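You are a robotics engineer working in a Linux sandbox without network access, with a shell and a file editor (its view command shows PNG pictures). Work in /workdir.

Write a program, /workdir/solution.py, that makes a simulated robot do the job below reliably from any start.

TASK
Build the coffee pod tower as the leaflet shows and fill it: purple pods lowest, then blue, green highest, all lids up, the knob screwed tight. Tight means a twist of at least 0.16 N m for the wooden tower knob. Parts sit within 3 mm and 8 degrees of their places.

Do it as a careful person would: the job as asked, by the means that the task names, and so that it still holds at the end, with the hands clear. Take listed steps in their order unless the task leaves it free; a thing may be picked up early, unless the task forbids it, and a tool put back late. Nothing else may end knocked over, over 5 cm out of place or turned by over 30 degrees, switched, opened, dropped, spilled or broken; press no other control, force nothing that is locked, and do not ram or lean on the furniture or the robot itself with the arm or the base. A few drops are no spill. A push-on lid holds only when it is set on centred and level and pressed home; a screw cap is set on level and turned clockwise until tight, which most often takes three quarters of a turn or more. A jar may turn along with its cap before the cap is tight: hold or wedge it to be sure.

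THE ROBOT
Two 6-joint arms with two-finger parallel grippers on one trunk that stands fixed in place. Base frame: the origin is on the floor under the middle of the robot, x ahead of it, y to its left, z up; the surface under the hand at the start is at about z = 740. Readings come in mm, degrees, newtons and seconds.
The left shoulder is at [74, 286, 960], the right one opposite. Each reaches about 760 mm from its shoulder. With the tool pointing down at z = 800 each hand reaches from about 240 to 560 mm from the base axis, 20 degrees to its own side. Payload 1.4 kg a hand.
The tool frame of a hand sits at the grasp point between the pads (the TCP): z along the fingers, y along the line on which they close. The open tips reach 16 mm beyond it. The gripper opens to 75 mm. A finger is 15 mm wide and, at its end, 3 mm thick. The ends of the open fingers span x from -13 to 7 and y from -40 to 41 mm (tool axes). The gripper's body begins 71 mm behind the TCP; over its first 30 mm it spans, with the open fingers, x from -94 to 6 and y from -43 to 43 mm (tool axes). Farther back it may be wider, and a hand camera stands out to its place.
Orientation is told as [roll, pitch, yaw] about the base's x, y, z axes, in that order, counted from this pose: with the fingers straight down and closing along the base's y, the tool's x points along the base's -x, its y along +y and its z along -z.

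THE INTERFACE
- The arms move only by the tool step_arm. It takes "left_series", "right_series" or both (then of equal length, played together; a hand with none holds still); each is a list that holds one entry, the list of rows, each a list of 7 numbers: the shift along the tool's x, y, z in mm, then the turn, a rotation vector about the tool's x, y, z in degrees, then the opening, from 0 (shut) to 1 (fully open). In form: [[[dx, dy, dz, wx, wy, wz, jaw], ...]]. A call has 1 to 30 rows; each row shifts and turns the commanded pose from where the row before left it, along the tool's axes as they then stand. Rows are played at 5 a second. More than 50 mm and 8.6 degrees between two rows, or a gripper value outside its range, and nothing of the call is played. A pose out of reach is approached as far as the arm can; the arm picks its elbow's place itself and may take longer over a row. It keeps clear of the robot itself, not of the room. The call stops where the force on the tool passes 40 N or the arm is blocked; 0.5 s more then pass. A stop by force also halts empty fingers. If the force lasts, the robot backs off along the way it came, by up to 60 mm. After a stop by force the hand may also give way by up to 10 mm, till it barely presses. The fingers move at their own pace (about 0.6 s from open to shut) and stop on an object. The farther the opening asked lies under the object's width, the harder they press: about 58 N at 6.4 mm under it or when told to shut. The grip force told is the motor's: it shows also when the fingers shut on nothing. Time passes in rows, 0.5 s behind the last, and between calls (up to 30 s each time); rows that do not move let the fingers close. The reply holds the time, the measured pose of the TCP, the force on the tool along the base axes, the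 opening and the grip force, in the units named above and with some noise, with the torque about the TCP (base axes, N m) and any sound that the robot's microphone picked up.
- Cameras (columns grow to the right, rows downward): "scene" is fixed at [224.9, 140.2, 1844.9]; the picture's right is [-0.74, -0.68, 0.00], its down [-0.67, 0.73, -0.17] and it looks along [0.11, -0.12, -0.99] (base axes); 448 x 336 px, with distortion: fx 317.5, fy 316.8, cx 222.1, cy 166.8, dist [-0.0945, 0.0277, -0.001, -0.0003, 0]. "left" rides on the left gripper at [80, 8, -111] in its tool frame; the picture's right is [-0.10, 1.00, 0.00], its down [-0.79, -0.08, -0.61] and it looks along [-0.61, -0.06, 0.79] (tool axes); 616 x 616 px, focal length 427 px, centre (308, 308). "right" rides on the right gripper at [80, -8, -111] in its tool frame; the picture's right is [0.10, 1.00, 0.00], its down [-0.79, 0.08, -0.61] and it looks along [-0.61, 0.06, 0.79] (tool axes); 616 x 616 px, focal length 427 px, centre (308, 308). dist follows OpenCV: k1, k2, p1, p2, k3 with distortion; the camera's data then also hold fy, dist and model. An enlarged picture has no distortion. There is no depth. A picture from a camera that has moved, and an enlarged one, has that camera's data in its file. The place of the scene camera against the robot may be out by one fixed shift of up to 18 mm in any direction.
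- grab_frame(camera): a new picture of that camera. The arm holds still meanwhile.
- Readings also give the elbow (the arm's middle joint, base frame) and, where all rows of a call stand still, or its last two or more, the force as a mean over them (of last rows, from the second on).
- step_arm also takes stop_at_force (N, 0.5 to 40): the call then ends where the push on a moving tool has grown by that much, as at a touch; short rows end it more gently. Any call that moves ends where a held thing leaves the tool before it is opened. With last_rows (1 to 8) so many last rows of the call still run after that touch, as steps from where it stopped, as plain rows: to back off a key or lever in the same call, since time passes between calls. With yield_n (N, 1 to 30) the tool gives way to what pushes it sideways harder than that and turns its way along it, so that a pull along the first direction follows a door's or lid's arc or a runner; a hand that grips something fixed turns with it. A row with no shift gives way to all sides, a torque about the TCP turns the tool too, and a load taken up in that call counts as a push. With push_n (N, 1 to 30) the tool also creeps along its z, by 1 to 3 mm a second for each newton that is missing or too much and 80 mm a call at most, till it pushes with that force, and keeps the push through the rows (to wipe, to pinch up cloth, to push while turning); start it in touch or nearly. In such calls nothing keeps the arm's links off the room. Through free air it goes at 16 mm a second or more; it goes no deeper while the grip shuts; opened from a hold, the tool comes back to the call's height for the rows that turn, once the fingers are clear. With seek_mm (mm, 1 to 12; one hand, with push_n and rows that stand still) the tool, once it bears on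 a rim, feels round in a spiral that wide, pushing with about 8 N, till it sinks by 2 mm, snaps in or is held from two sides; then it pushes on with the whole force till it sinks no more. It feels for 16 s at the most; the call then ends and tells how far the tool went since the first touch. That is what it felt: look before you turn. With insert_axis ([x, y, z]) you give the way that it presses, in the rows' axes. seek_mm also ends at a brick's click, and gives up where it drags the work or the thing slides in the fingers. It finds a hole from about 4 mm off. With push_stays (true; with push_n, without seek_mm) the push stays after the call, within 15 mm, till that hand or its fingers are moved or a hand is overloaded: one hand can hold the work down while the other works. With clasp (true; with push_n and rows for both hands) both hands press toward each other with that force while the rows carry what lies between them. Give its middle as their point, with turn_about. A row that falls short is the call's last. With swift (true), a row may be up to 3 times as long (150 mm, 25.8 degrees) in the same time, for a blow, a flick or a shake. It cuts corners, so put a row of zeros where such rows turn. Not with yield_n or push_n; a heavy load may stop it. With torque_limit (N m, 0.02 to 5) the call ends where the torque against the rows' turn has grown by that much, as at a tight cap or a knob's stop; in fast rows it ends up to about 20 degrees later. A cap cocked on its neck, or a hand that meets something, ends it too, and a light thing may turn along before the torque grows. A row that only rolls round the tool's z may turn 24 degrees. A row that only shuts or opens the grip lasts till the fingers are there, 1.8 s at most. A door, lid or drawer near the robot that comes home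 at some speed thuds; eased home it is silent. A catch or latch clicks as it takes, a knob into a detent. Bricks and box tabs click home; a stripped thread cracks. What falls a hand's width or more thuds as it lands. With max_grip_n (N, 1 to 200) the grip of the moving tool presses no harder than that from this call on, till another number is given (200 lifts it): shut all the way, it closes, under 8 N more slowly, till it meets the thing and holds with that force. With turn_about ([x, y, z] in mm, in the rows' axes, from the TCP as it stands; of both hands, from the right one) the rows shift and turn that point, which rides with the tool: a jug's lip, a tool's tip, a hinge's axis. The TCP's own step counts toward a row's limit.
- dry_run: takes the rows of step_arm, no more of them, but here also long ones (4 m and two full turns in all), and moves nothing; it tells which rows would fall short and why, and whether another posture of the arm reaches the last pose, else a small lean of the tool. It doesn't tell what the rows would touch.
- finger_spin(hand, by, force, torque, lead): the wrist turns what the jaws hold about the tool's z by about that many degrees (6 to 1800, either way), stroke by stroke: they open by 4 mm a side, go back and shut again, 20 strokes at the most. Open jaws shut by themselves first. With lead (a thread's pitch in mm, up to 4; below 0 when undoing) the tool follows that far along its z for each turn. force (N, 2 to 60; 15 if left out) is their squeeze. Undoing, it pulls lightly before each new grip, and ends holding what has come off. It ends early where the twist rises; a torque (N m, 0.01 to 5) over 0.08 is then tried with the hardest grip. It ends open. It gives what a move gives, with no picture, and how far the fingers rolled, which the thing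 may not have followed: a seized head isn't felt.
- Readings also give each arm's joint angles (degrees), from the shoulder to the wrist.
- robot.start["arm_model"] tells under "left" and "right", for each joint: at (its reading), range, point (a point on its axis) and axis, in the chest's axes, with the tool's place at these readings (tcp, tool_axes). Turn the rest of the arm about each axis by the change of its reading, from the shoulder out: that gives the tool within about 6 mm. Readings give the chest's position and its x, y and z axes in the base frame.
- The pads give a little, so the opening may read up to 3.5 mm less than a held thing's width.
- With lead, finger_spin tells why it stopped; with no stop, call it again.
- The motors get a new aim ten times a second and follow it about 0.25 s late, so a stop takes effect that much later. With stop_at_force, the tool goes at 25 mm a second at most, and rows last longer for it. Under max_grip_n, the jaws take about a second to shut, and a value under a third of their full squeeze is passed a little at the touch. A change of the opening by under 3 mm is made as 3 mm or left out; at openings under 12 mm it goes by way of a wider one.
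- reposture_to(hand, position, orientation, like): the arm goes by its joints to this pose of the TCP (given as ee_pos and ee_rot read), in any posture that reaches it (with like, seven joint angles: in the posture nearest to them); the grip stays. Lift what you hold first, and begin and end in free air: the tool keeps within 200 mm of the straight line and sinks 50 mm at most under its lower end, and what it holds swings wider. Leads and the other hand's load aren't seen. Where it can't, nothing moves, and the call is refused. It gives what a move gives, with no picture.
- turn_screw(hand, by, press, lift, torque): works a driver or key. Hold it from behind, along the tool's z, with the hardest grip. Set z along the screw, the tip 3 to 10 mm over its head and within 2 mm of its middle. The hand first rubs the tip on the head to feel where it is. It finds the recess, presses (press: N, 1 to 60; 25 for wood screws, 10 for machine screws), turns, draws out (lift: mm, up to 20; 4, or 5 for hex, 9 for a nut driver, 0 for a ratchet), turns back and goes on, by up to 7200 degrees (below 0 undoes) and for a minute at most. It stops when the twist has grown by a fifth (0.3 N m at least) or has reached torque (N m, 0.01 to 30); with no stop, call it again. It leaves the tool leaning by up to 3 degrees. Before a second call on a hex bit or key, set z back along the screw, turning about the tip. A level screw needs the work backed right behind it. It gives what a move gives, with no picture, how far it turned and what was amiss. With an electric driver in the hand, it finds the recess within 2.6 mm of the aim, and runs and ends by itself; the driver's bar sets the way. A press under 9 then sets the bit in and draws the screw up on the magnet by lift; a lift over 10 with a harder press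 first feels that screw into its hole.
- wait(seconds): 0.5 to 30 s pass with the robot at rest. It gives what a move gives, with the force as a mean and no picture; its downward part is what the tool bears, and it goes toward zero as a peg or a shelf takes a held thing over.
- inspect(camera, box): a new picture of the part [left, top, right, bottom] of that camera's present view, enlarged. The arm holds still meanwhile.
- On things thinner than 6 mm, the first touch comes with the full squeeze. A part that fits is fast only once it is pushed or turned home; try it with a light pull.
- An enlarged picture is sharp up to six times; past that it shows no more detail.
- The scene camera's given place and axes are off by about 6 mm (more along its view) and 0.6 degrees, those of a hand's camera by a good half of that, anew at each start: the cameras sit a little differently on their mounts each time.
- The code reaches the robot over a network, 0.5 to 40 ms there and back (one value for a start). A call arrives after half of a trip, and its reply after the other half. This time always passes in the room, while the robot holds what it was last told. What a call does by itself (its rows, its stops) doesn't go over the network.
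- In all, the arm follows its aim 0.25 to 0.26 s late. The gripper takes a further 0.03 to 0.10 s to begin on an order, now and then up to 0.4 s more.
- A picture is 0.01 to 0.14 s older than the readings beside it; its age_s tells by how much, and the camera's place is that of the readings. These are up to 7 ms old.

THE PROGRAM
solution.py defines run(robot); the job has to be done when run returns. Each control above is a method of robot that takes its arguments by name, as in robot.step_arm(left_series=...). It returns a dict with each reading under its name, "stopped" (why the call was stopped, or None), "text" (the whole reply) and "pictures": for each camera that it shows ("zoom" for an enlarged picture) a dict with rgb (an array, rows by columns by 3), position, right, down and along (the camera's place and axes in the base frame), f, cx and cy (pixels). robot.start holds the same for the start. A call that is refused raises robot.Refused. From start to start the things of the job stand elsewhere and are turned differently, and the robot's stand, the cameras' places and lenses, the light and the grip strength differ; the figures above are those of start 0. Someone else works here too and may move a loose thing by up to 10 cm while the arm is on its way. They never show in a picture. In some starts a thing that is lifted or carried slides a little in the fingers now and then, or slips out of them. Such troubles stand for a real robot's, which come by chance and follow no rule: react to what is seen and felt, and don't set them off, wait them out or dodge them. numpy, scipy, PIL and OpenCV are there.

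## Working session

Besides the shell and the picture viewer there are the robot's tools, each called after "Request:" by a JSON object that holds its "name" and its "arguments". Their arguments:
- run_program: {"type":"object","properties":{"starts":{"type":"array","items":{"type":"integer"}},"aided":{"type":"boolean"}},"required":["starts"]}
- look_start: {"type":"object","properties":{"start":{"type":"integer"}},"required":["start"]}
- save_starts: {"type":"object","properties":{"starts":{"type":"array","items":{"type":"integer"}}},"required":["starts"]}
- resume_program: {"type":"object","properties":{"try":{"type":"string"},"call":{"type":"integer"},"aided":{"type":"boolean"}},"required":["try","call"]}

Start 0 reads:
time: 0.0
left_ee_pos: [269.5, 52.0, 967.3]
left_ee_rot: [-0.1, -0.6, -0.1]
left_force: [-0.7, 1.0, -0.8]
left_ft_torque: [0.02, -0.03, -0.01]
left_opening: 74.9
left_gripper_force: 0.2
left_joint angles: [44.5, 17.7, 0.0, 86.7, 75.0, 90.4, 44.5]
left_elbow: [131.9, 230.0, 1211.0]
right_ee_pos: [350.7, -273.8, 967.1]
right_ee_rot: [0.4, -0.3, 0.0]
right_force: [1.0, -0.9, -0.6]
right_ft_torque: [-0.05, 0.02, -0.01]
right_opening: 74.9
right_gripper_force: 0.0
right_joint angles: [4.3, 13.7, 0.0, 92.1, 73.9, 89.6, 4.3]
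right_elbow: [141.9, -293.9, 1216.9]
chest position: [-0.0, 0.1, 960.0]
chest axes: [[1.0, 0.0, 0.0], [0.0, 1.0, 0.0], [0.0, 0.0, 1.0]]
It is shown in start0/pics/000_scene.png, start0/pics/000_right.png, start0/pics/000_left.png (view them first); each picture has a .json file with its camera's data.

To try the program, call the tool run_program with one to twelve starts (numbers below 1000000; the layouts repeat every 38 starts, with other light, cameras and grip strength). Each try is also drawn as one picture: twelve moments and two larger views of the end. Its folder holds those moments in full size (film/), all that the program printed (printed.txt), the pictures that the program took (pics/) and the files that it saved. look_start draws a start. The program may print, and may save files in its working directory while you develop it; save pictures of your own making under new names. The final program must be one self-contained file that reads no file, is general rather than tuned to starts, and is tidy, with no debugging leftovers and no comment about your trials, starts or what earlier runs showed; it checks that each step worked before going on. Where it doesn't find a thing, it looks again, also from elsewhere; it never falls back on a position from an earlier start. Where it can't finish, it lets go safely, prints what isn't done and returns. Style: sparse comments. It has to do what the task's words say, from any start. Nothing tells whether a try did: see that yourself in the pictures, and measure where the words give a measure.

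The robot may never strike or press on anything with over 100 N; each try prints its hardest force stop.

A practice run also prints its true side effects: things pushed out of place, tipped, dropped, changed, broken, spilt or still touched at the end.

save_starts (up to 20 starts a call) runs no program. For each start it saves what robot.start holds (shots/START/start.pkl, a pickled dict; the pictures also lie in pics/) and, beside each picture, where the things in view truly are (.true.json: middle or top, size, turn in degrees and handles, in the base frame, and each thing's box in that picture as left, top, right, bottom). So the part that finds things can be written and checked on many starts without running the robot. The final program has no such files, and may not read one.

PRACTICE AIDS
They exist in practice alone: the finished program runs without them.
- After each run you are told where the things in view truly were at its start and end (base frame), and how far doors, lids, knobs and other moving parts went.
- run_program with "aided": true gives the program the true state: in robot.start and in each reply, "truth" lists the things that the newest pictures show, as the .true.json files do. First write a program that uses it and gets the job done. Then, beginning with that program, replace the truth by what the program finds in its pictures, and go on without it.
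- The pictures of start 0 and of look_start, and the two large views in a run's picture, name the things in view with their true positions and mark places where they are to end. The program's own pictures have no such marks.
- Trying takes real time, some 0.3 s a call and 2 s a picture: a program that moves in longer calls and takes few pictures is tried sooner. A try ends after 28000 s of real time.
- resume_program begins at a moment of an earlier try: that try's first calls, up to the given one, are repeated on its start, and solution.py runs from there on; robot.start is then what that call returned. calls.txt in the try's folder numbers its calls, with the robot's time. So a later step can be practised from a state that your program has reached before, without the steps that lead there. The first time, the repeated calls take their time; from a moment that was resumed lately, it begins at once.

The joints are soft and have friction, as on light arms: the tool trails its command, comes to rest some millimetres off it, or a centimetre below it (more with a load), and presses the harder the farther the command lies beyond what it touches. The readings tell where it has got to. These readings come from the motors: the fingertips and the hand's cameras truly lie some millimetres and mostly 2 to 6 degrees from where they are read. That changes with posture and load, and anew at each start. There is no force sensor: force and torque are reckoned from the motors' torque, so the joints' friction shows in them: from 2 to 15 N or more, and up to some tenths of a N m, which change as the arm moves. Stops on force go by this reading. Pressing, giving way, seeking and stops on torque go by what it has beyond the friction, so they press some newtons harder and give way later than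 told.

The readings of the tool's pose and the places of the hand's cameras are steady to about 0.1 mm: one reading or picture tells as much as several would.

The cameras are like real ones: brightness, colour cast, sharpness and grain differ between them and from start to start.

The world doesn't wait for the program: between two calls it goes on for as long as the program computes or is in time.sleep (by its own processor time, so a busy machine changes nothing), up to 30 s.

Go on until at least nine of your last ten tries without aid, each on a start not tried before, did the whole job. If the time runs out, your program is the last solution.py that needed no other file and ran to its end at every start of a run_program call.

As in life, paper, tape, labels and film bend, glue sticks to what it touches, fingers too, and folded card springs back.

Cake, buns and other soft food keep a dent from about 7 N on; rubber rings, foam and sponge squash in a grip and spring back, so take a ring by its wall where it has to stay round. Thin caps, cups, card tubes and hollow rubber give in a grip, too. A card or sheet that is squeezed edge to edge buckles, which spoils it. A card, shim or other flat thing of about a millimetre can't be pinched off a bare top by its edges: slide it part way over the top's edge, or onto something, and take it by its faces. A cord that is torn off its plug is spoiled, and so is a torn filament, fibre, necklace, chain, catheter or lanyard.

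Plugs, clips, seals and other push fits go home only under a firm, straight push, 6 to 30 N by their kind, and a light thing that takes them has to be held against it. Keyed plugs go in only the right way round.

```bash
cd /workdir; ls -laR . | head -50; cat start0/pics/*.json; nproc; free -g; python3 -c "import cv2, numpy, scipy; print(cv2.__version__, numpy.__version__, scipy.__version__)"; python3 --version; pip list 2>/dev/null
```

```text
.:
total 16
drwxr-xr-x  4 agent agent 4096 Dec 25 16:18 .
drwxr-xr-x 22 root  root  4096 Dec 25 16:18 ..
drwxr-xr-x  2 agent agent 4096 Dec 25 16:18 pics
drwxr-xr-x  3 agent agent 4096 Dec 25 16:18 start0

./pics:
total 8
drwxr-xr-x 2 agent agent 4096 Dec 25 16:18 .
drwxr-xr-x 4 agent agent 4096 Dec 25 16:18 ..

./start0:
total 12
drwxr-xr-x 3 agent agent 4096 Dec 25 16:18 .
drwxr-xr-x 4 agent agent 4096 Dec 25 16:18 ..
drwxr-xr-x 2 agent agent 4096 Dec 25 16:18 pics

./start0/pics:
total 1236
drwxr-xr-x 2 agent agent   4096 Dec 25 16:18 .
drwxr-xr-x 3 agent agent   4096 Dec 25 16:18 ..
-rw-r--r-- 1 agent agent    196 Jan  1  1970 000_left.json
-rw-r--r-- 1 agent agent 473385 Jan  1  1970 000_left.png
-rw-r--r-- 1 agent agent    197 Jan  1  1970 000_right.json
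-rw-r--r-- 1 agent agent 468929 Jan  1  1970 000_right.png
-rw-r--r-- 1 agent agent    276 Jan  1  1970 000_scene.json
-rw-r--r-- 1 agent agent 296367 Jan  1  1970 000_scene.png
{"position": [188.8, 61.3, 1078.3], "right": [0.0986, 0.9951, -0.0008], "down": [0.7819, -0.077, 0.6187], "along": [0.6156, -0.0617, -0.7856], "f": 426.8, "cx": 308.0, "cy": 308.0, "age_s": 0.043}{"position": [269.1, -282.8, 1077.2], "right": [-0.0978, 0.9952, 0.0061], "down": [0.7853, 0.0734, 0.6147], "along": [0.6113, 0.0649, -0.7887], "f": 426.8, "cx": 308.0, "cy": 308.0, "age_s": 0.028}{"position": [224.9, 140.2, 1844.9], "right": [-0.7365, -0.6765, 0.0], "down": [-0.6669, 0.7261, -0.1673], "along": [0.1132, -0.1232, -0.9859], "f": 317.5, "cx": 222.1, "cy": 166.8, "fy": 316.8, "dist": [-0.0945, 0.0277, -0.001, -0.0003, 0], "model": "radial", "age_s": 0.049}2
               total        used        free      shared  buff/cache   available
Mem:               3           0           3           0           0           3
Swap:              0           0           0
4.12.0 2.3.5 1.16.1
Python 3.13.15
```

View /workdir/start0/pics/000_scene.png

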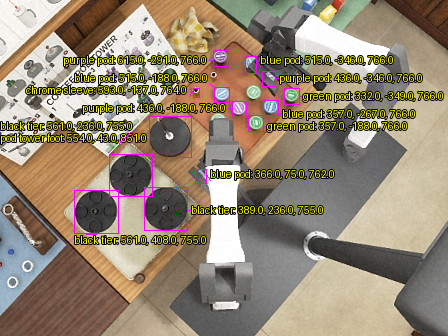

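View /workdir/start0/pics/000_right.png

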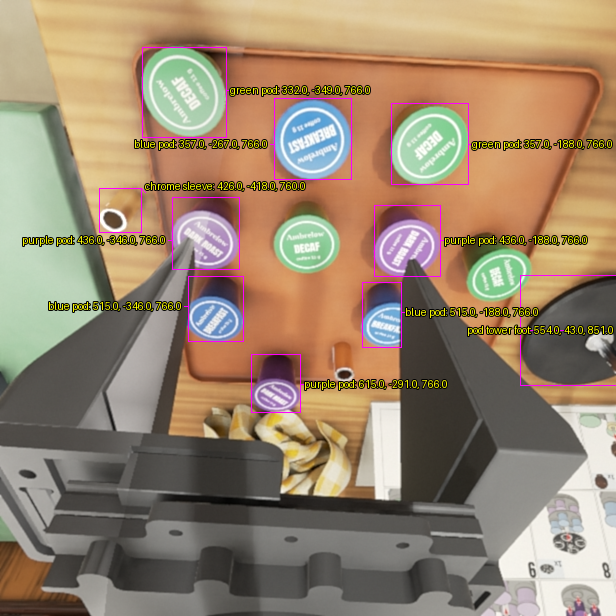

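View /workdir/start0/pics/000_left.png

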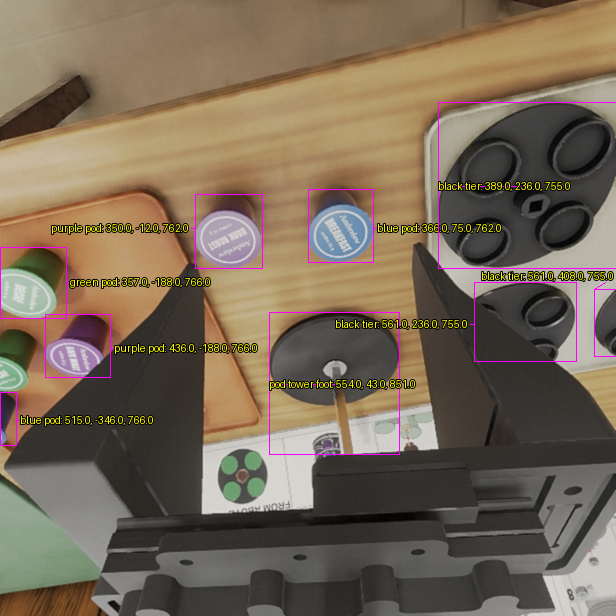

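Request:
{"name": "save_starts", "arguments": {"starts": [0,1,2,3,4,5,6,7,8,9,10,11,12,13,14,15,16,17,18,19]}}

```text
shots/0: start.pkl, pics/000_scene.true.json, pics/000_right.true.json, pics/000_left.true.json
shots/1: start.pkl, pics/000_scene.true.json, pics/000_right.true.json, pics/000_left.true.json
shots/2: start.pkl, pics/000_scene.true.json, pics/000_right.true.json, pics/000_left.true.json
shots/3: start.pkl, pics/000_scene.true.json, pics/000_right.true.json, pics/000_left.true.json
shots/4: start.pkl, pics/000_scene.true.json, pics/000_right.true.json, pics/000_left.true.json
shots/5: start.pkl, pics/000_scene.true.json, pics/000_right.true.json, pics/000_left.true.json
shots/6: start.pkl, pics/000_scene.true.json, pics/000_right.true.json, pics/000_left.true.json
shots/7: start.pkl, pics/000_scene.true.json, pics/000_right.true.json, pics/000_left.true.json
shots/8: start.pkl, pics/000_scene.true.json, pics/000_right.true.json, pics/000_left.true.json
shots/9: start.pkl, pics/000_scene.true.json, pics/000_right.true.json, pics/000_left.true.json
shots/10: start.pkl, pics/000_scene.true.json, pics/000_right.true.json, pics/000_left.true.json
shots/11: start.pkl, pics/000_scene.true.json, pics/000_right.true.json, pics/000_left.true.json
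shots/12: start.pkl, pics/000_scene.true.json, pics/000_right.true.json, pics/000_left.true.json
shots/13: start.pkl, pics/000_scene.true.json, pics/000_right.true.json, pics/000_left.true.json
shots/14: start.pkl, pics/000_scene.true.json, pics/000_right.true.json, pics/000_left.true.json
shots/15: start.pkl, pics/000_scene.true.json, pics/000_right.true.json, pics/000_left.true.json
shots/16: start.pkl, pics/000_scene.true.json, pics/000_right.true.json, pics/000_left.true.json
shots/17: start.pkl, pics/000_scene.true.json, pics/000_right.true.json, pics/000_left.true.json
shots/18: start.pkl, pics/000_scene.true.json, pics/000_right.true.json, pics/000_left.true.json
shots/19: start.pkl, pics/000_scene.true.json, pics/000_right.true.json, pics/000_left.true.json
```

Request:
{"name": "look_start", "arguments": {"start": 1}}

```text
time: 0.0
left_ee_pos: [322.3, 92.0, 966.1]
left_ee_rot: [-0.8, -0.7, -0.1]
left_force: [0.0, 0.0, 0.2]
left_ft_torque: [-0.02, -0.01, -0.02]
left_opening: 75.0
left_gripper_force: 0.0
left_joint angles: [34.1, 20.8, 0.0, 82.9, 75.3, 89.7, 33.9]
left_elbow: [154.0, 236.2, 1207.0]
right_ee_pos: [288.0, -169.4, 989.8]
right_ee_rot: [0.5, -0.1, -0.1]
right_force: [-0.6, -0.5, -0.6]
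right_ft_torque: [-0.01, 0.03, -0.04]
right_opening: 75.0
right_gripper_force: 0.0
right_joint angles: [25.4, 6.1, 0.0, 95.9, 77.7, 89.6, 25.5]
right_elbow: [102.9, -278.9, 1222.0]
chest position: [-0.2, 0.0, 960.1]
chest axes: [[1.0, 0.0, 0.0], [0.0, 1.0, 0.0], [0.0, 0.0, 1.0]]
pictures: runs/002_start1/pics/000_scene.png, runs/002_start1/pics/000_right.png, runs/002_start1/pics/000_left.png
```

Request:
{"name": "save_starts", "arguments": {"starts": [20,21,22,23,24,25,26,27,28,29,30,31,32,33,34,35,36,37]}}

```text
shots/20: start.pkl, pics/000_scene.true.json, pics/000_right.true.json, pics/000_left.true.json
shots/21: start.pkl, pics/000_scene.true.json, pics/000_right.true.json, pics/000_left.true.json
shots/22: start.pkl, pics/000_scene.true.json, pics/000_right.true.json, pics/000_left.true.json
shots/23: start.pkl, pics/000_scene.true.json, pics/000_right.true.json, pics/000_left.true.json
shots/24: start.pkl, pics/000_scene.true.json, pics/000_right.true.json, pics/000_left.true.json
shots/25: start.pkl, pics/000_scene.true.json, pics/000_right.true.json, pics/000_left.true.json
shots/26: start.pkl, pics/000_scene.true.json, pics/000_right.true.json, pics/000_left.true.json
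shots/27: start.pkl, pics/000_scene.true.json, pics/000_right.true.json, pics/000_left.true.json
shots/28: start.pkl, pics/000_scene.true.json, pics/000_right.true.json, pics/000_left.true.json
shots/29: start.pkl, pics/000_scene.true.json, pics/000_right.true.json, pics/000_left.true.json
shots/30: start.pkl, pics/000_scene.true.json, pics/000_right.true.json, pics/000_left.true.json
shots/31: start.pkl, pics/000_scene.true.json, pics/000_right.true.json, pics/000_left.true.json
shots/32: start.pkl, pics/000_scene.true.json, pics/000_right.true.json, pics/000_left.true.json
shots/33: start.pkl, pics/000_scene.true.json, pics/000_right.true.json, pics/000_left.true.json
shots/34: start.pkl, pics/000_scene.true.json, pics/000_right.true.json, pics/000_left.true.json
shots/35: start.pkl, pics/000_scene.true.json, pics/000_right.true.json, pics/000_left.true.json
shots/36: start.pkl, pics/000_scene.true.json, pics/000_right.true.json, pics/000_left.true.json
shots/37: start.pkl, pics/000_scene.true.json, pics/000_right.true.json, pics/000_left.true.json
```

```bash
cd /workdir; ls shots/0 shots/0/pics; for c in scene left right; do cat shots/0/pics/000_$c.true.json; echo; done; python3 -c "
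import pickle
s=pickle.load(open('shots/0/start.pkl','rb'))
for k,v in s.items():
    if k!='pictures': print(k, repr(v))
print({k:{a:(b if a!='rgb' else b.shape) for a,b in v.items()} for k,v in s['pictures'].items()})
"
```

```text
shots/0:
pics
start.pkl

shots/0/pics:
000_left.json
000_left.png
000_left.true.json
000_right.json
000_right.png
000_right.true.json
000_scene.json
000_scene.png
000_scene.true.json
{"time_s": 0.0, "things": [{"name": "pod tower foot", "centre": [554.0, 43.0, 851.0], "size": [148.0, 148.0, 222.0], "yaw": -107.0, "tilt": 0, "foot_top_z": [740.0, 962.0], "box": [149, 116, 191, 157]}, {"name": "black tier", "centre": [561.0, 408.0, 755.0], "size": [148.0, 148.0, 22.0], "yaw": -90.0, "tilt": 0, "foot_top_z": [744.0, 766.0], "box": [74, 190, 118, 233]}, {"name": "purple pod", "centre": [350.0, -12.0, 762.0], "size": [51.0, 51.0, 45.0], "yaw": -76.0, "tilt": 0, "foot_top_z": [740.0, 785.0]}, {"name": "purple pod", "centre": [436.0, -188.0, 766.0], "size": [51.0, 51.0, 45.0], "yaw": -20.0, "tilt": 0, "foot_top_z": [744.0, 789.0], "box": [232, 101, 246, 117]}, {"name": "purple pod", "centre": [436.0, -346.0, 766.0], "size": [51.0, 51.0, 45.0], "yaw": 50.0, "tilt": 0, "foot_top_z": [744.0, 789.0], "box": [262, 71, 275, 86]}, {"name": "purple pod", "centre": [615.0, -291.0, 766.0], "size": [51.0, 51.0, 45.0], "yaw": 49.0, "tilt": 0, "foot_top_z": [744.0, 789.0], "box": [213, 50, 227, 66]}, {"name": "chrome sleeve", "centre": [593.0, -137.0, 764.0], "size": [20.0, 20.0, 40.0], "yaw": -90.0, "tilt": 0, "foot_top_z": [744.0, 784.0], "box": [193, 88, 199, 97]}, {"name": "black tier", "centre": [561.0, 236.0, 755.0], "size": [148.0, 148.0, 22.0], "yaw": -90.0, "tilt": 0, "foot_top_z": [744.0, 766.0], "box": [109, 154, 152, 196]}, {"name": "blue pod", "centre":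 [357.0, -267.0, 766.0], "size": [51.0, 51.0, 45.0], "yaw": -65.0, "tilt": 0, "foot_top_z": [744.0, 789.0], "box": [263, 100, 278, 115]}, {"name": "blue pod", "centre": [366.0, 75.0, 762.0], "size": [51.0, 51.0, 45.0], "yaw": 19.0, "tilt": 0, "foot_top_z": [740.0, 785.0], "box": [195, 169, 206, 183]}, {"name": "blue pod", "centre": [515.0, -188.0, 766.0], "size": [51.0, 51.0, 45.0], "yaw": 75.0, "tilt": 0, "foot_top_z": [744.0, 789.0], "box": [214, 87, 229, 102]}, {"name": "blue pod", "centre": [515.0, -346.0, 766.0], "size": [51.0, 51.0, 45.0], "yaw": 145.0, "tilt": 0, "foot_top_z": [744.0, 789.0], "box": [245, 56, 256, 73]}, {"name": "chrome sleeve", "centre": [426.0, -418.0, 760.0], "size": [20.0, 20.0, 40.0], "yaw": -28.0, "tilt": 0, "foot_top_z": [740.0, 780.0]}, {"name": "black tier", "centre": [389.0, 236.0, 755.0], "size": [148.0, 148.0, 22.0], "yaw": -90.0, "tilt": 0, "foot_top_z": [744.0, 766.0], "box": [144, 187, 187, 230]}, {"name": "green pod", "centre": [357.0, -188.0, 766.0], "size": [51.0, 51.0, 45.0], "yaw": -40.0, "tilt": 0, "foot_top_z": [744.0, 789.0], "box": [248, 115, 263, 131]}, {"name": "green pod", "centre": [332.0, -349.0, 766.0], "size": [51.0, 51.0, 45.0], "yaw": -147.0, "tilt": 0, "foot_top_z": [744.0, 789.0], "box": [284, 88, 299, 104]}]}
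{"time_s": 0.0, "things": [{"name": "pod tower foot", "centre": [554.0, 43.0, 851.0], "size": [148.0, 148.0, 222.0], "yaw": -107.0, "tilt": 0, "foot_top_z": [740.0, 962.0], "box": [269, 312, 399, 454]}, {"name": "black tier", "centre": [561.0, 408.0, 755.0], "size": [148.0, 148.0, 22.0], "yaw": -90.0, "tilt": 0, "foot_top_z": [744.0, 766.0], "box": [594, 289, 616, 356]}, {"name": "purple pod", "centre": [350.0, -12.0, 762.0], "size": [51.0, 51.0, 45.0], "yaw": -76.0, "tilt": 0, "foot_top_z": [740.0, 785.0], "box": [195, 194, 262, 268]}, {"name": "purple pod", "centre": [436.0, -188.0, 766.0], "size": [51.0, 51.0, 45.0], "yaw": -20.0, "tilt": 0, "foot_top_z": [744.0, 789.0], "box": [45, 314, 110, 377]}, {"name": "purple pod", "centre": [436.0, -346.0, 766.0], "size": [51.0, 51.0, 45.0], "yaw": 50.0, "tilt": 0, "foot_top_z": [744.0, 789.0]}, {"name": "purple pod", "centre": [615.0, -291.0, 766.0], "size": [51.0, 51.0, 45.0], "yaw": 49.0, "tilt": 0, "foot_top_z": [744.0, 789.0]}, {"name": "chrome sleeve", "centre": [593.0, -137.0, 764.0], "size": [20.0, 20.0, 40.0], "yaw": -90.0, "tilt": 0, "foot_top_z": [744.0, 784.0]}, {"name": "black tier", "centre": [561.0, 236.0, 755.0], "size": [148.0, 148.0, 22.0], "yaw": -90.0, "tilt": 0, "foot_top_z": [744.0, 766.0], "box": [474, 282, 576, 361]}, {"name": "blue pod", "centre": [357.0, -267.0, 766.0], "size": [51.0, 51.0, 45.0], "yaw": -65.0, "tilt": 0, "foot_top_z": [744.0, 789.0]}, {"name": "blue pod", "centre": [366.0, 75.0, 762.0], "size": [51.0, 51.0, 45.0], "yaw": 19.0, "tilt": 0, "foot_top_z": [740.0, 785.0], "box": [308, 189, 373, 262]}, {"name": "blue pod", "centre": [515.0, -188.0, 766.0], "size": [51.0, 51.0, 45.0], "yaw": 75.0, "tilt": 0, "foot_top_z": [744.0, 789.0]}, {"name": "blue pod", "centre": [515.0, -346.0, 766.0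], "size": [51.0, 51.0, 45.0], "yaw": 145.0, "tilt": 0, "foot_top_z": [744.0, 789.0], "box": [0, 392, 16, 445]}, {"name": "chrome sleeve", "centre": [426.0, -418.0, 760.0], "size": [20.0, 20.0, 40.0], "yaw": -28.0, "tilt": 0, "foot_top_z": [740.0, 780.0]}, {"name": "black tier", "centre": [389.0, 236.0, 755.0], "size": [148.0, 148.0, 22.0], "yaw": -90.0, "tilt": 0, "foot_top_z": [744.0, 766.0], "box": [438, 102, 616, 268]}, {"name": "green pod", "centre": [357.0, -188.0, 766.0], "size": [51.0, 51.0, 45.0], "yaw": -40.0, "tilt": 0, "foot_top_z": [744.0, 789.0], "box": [0, 247, 66, 318]}, {"name": "green pod", "centre": [332.0, -349.0, 766.0], "size": [51.0, 51.0, 45.0], "yaw": -147.0, "tilt": 0, "foot_top_z": [744.0, 789.0]}]}
{"time_s": 0.0, "things": [{"name": "pod tower foot", "centre": [554.0, 43.0, 851.0], "size": [148.0, 148.0, 222.0], "yaw": -107.0, "tilt": 0, "foot_top_z": [740.0, 962.0], "box": [520, 275, 616, 385]}, {"name": "black tier", "centre": [561.0, 408.0, 755.0], "size": [148.0, 148.0, 22.0], "yaw": -90.0, "tilt": 0, "foot_top_z": [744.0, 766.0]}, {"name": "purple pod", "centre": [350.0, -12.0, 762.0], "size": [51.0, 51.0, 45.0], "yaw": -76.0, "tilt": 0, "foot_top_z": [740.0, 785.0]}, {"name": "purple pod", "centre": [436.0, -188.0, 766.0], "size": [51.0, 51.0, 45.0], "yaw": -20.0, "tilt": 0, "foot_top_z": [744.0, 789.0], "box": [374, 205, 440, 276]}, {"name": "purple pod", "centre": [436.0, -346.0, 766.0], "size": [51.0, 51.0, 45.0], "yaw": 50.0, "tilt": 0, "foot_top_z": [744.0, 789.0], "box": [172, 197, 239, 269]}, {"name": "purple pod", "centre": [615.0, -291.0, 766.0], "size": [51.0, 51.0, 45.0], "yaw": 49.0, "tilt": 0, "foot_top_z": [744.0, 789.0], "box": [251, 354, 300, 412]}, {"name": "chrome sleeve", "centre": [593.0, -137.0, 764.0], "size": [20.0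, 20.0, 40.0], "yaw": -90.0, "tilt": 0, "foot_top_z": [744.0, 784.0]}, {"name": "black tier", "centre": [561.0, 236.0, 755.0], "size": [148.0, 148.0, 22.0], "yaw": -90.0, "tilt": 0, "foot_top_z": [744.0, 766.0]}, {"name": "blue pod", "centre": [357.0, -267.0, 766.0], "size": [51.0, 51.0, 45.0], "yaw": -65.0, "tilt": 0, "foot_top_z": [744.0, 789.0], "box": [274, 98, 351, 179]}, {"name": "blue pod", "centre": [366.0, 75.0, 762.0], "size": [51.0, 51.0, 45.0], "yaw": 19.0, "tilt": 0, "foot_top_z": [740.0, 785.0]}, {"name": "blue pod", "centre": [515.0, -188.0, 766.0], "size": [51.0, 51.0, 45.0], "yaw": 75.0, "tilt": 0, "foot_top_z": [744.0, 789.0], "box": [362, 282, 401, 347]}, {"name": "blue pod", "centre": [515.0, -346.0, 766.0], "size": [51.0, 51.0, 45.0], "yaw": 145.0, "tilt": 0, "foot_top_z": [744.0, 789.0], "box": [188, 276, 243, 341]}, {"name": "chrome sleeve", "centre": [426.0, -418.0, 760.0], "size": [20.0, 20.0, 40.0], "yaw": -28.0, "tilt": 0, "foot_top_z": [740.0, 780.0], "box": [99, 188, 141, 232]}, {"name": "black tier", "centre": [389.0, 236.0, 755.0], "size": [148.0, 148.0, 22.0], "yaw": -90.0, "tilt": 0, "foot_top_z": [744.0, 766.0]}, {"name": "green pod", "centre": [357.0, -188.0, 766.0], "size": [51.0, 51.0, 45.0], "yaw": -40.0, "tilt": 0, "foot_top_z": [744.0, 789.0], "box": [391, 103, 468, 184]}, {"name": "green pod", "centre": [332.0, -349.0, 766.0], "size": [51.0, 51.0, 45.0], "yaw": -147.0, "tilt": 0, "foot_top_z": [744.0, 789.0], "box": [142, 47, 226, 137]}]}
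stopped None
text 'time: 0.0\nleft_ee_pos: [269.5, 52.0, 967.3]\nleft_ee_rot: [-0.1, -0.6, -0.1]\nleft_force: [-0.7, 1.0, -0.8]\nleft_ft_torque: [0.02, -0.03, -0.01]\nleft_opening: 74.9\nleft_gripper_force: 0.2\nleft_joint angles: [44.5, 17.7, 0.0, 86.7, 75.0, 90.4, 44.5]\nleft_elbow: [131.9, 230.0, 1211.0]\nright_ee_pos: [350.7, -273.8, 967.1]\nright_ee_rot: [0.4, -0.3, 0.0]\nright_force: [1.0, -0.9, -0.6]\nright_ft_torque: [-0.05, 0.02, -0.01]\nright_opening: 74.9\nright_gripper_force: 0.0\nright_joint angles: [4.3, 13.7, 0.0, 92.1, 73.9, 89.6, 4.3]\nright_elbow: [141.9, -293.9, 1216.9]\nchest position: [-0.0, 0.1, 960.0]\nchest axes: [[1.0, 0.0, 0.0], [0.0, 1.0, 0.0], [0.0, 0.0, 1.0]]'
time 0.0
left_ee_pos [269.5, 52.0, 967.3]
left_ee_rot [-0.1, -0.6, -0.1]
left_force [-0.7, 1.0, -0.8]
left_ft_torque [0.02, -0.03, -0.01]
left_opening 74.9
left_gripper_force 0.2
left_joint angles [44.5, 17.7, 0.0, 86.7, 75.0, 90.4, 44.5]
left_elbow [131.9, 230.0, 1211.0]
right_ee_pos [350.7, -273.8, 967.1]
right_ee_rot [0.4, -0.3, 0.0]
right_force [1.0, -0.9, -0.6]
right_ft_torque [-0.05, 0.02, -0.01]
right_opening 74.9
right_gripper_force 0.0
right_joint angles [4.3, 13.7, 0.0, 92.1, 73.9, 89.6, 4.3]
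right_elbow [141.9, -293.9, 1216.9]
chest position [-0.0, 0.1, 960.0]
chest axes [[1.0, 0.0, 0.0], [0.0, 1.0, 0.0], [0.0, 0.0, 1.0]]
arm_model {'left': {'at': [44.52, 17.74, 0.0, 86.74, 75.04, 90.36, 44.47], 'range': [[-148.0, 173.0], [-88.0, 118.0], [0.0, 0.0], [2.0, 175.0], [-88.0, 88.0], [2.0, 178.0], [-118.0, 118.0]], 'point': [[60.0, 300.0, -40.9], [74.2, 286.0, 0.0], [74.2, 286.0, 0.0], [131.6, 229.6, 251.4], [311.4, 52.7, 248.3], [340.0, 24.6, 174.6], [312.2, 52.2, 139.0]], 'axis': [[0.0, 0.0, -1.0], [0.7012, 0.713, 0.0], [0.0, 0.0, 0.0], [0.7012, 0.713, 0.0], [0.7012, 0.713, 0.0], [0.7129, -0.7012, 0.0084], [-0.0104, 0.0015, 0.9999]], 'slides': [False, False, False, False, False, False, False], 'tcp': [269.6, 52.1, 7.5], 'tool_axes': [[-0.9999, 0.0009, -0.0104], [0.0009, 1.0, -0.0014], [0.0104, -0.0015, -0.9999]]}, 'right': {'at': [4.31, 13.68, 0.0, 92.1, 73.92, 89.64, 4.28], 'range': [[-148.0, 173.0], [-88.0, 118.0], [0.0, 0.0], [2.0, 175.0], [-88.0, 88.0], [2.0, 178.0], [-118.0, 118.0]], 'point': [[60.0, -300.0, -40.9], [79.9, -298.5, 0.0], [79.9, -298.5, 0.0], [142.2, -293.8, 256.5], [393.6, -274.8, 247.7], [433.3, -271.9, 173.9], [394.1, -274.6, 138.4]], 'axis': [[0.0, 0.0, 1.0], [-0.0751, 0.9972, 0.0], [0.0, 0.0, 0.0], [-0.0751, 0.9972, 0.0], [-0.0751, 0.9972, 0.0], [-0.9972, -0.0751, -0.0054], [0.0049, 0.0066, -1.0]], 'slides': [False, False, False, False, False, False, False], 'tcp': [350.8, -273.8, 7.1], 'tool_axes': [[-1.0, -0.0005, -0.0049], [-0.0005, 1.0, 0.0066], [0.0049, 0.0066, -1.0]]}}
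{'scene': {'position': array([ 224.9,  140.2, 1844.9]), 'right': array([-0.7365, -0.6765,  0.    ]), 'down': array([-0.6669,  0.7261, -0.1673]), 'along': array([ 0.1132, -0.1232, -0.9859]), 'f': 317.5, 'cx': 222.1, 'cy': 166.8, 'fy': 316.8, 'dist': array([-0.0945,  0.0277, -0.001 , -0.0003,  0.    ]), 'model': 'radial', 'age_s': 0.049, 'rgb': (336, 448, 3)}, 'right': {'position': array([ 269.1, -282.8, 1077.2]), 'right': array([-0.0978,  0.9952,  0.0061]), 'down': array([0.7853, 0.0734, 0.6147]), 'along': array([ 0.6113,  0.0649, -0.7887]), 'f': 426.8, 'cx': 308.0, 'cy': 308.0, 'age_s': 0.028, 'rgb': (616, 616, 3)}, 'left': {'position': array([ 188.8,   61.3, 1078.3]), 'right': array([ 9.860e-02,  9.951e-01, -8.000e-04]), 'down': array([ 0.7819, -0.077 ,  0.6187]), 'along': array([ 0.6156, -0.0617, -0.7856]), 'f': 426.8, 'cx': 308.0, 'cy': 308.0, 'age_s': 0.043, 'rgb': (616, 616, 3)}}
```

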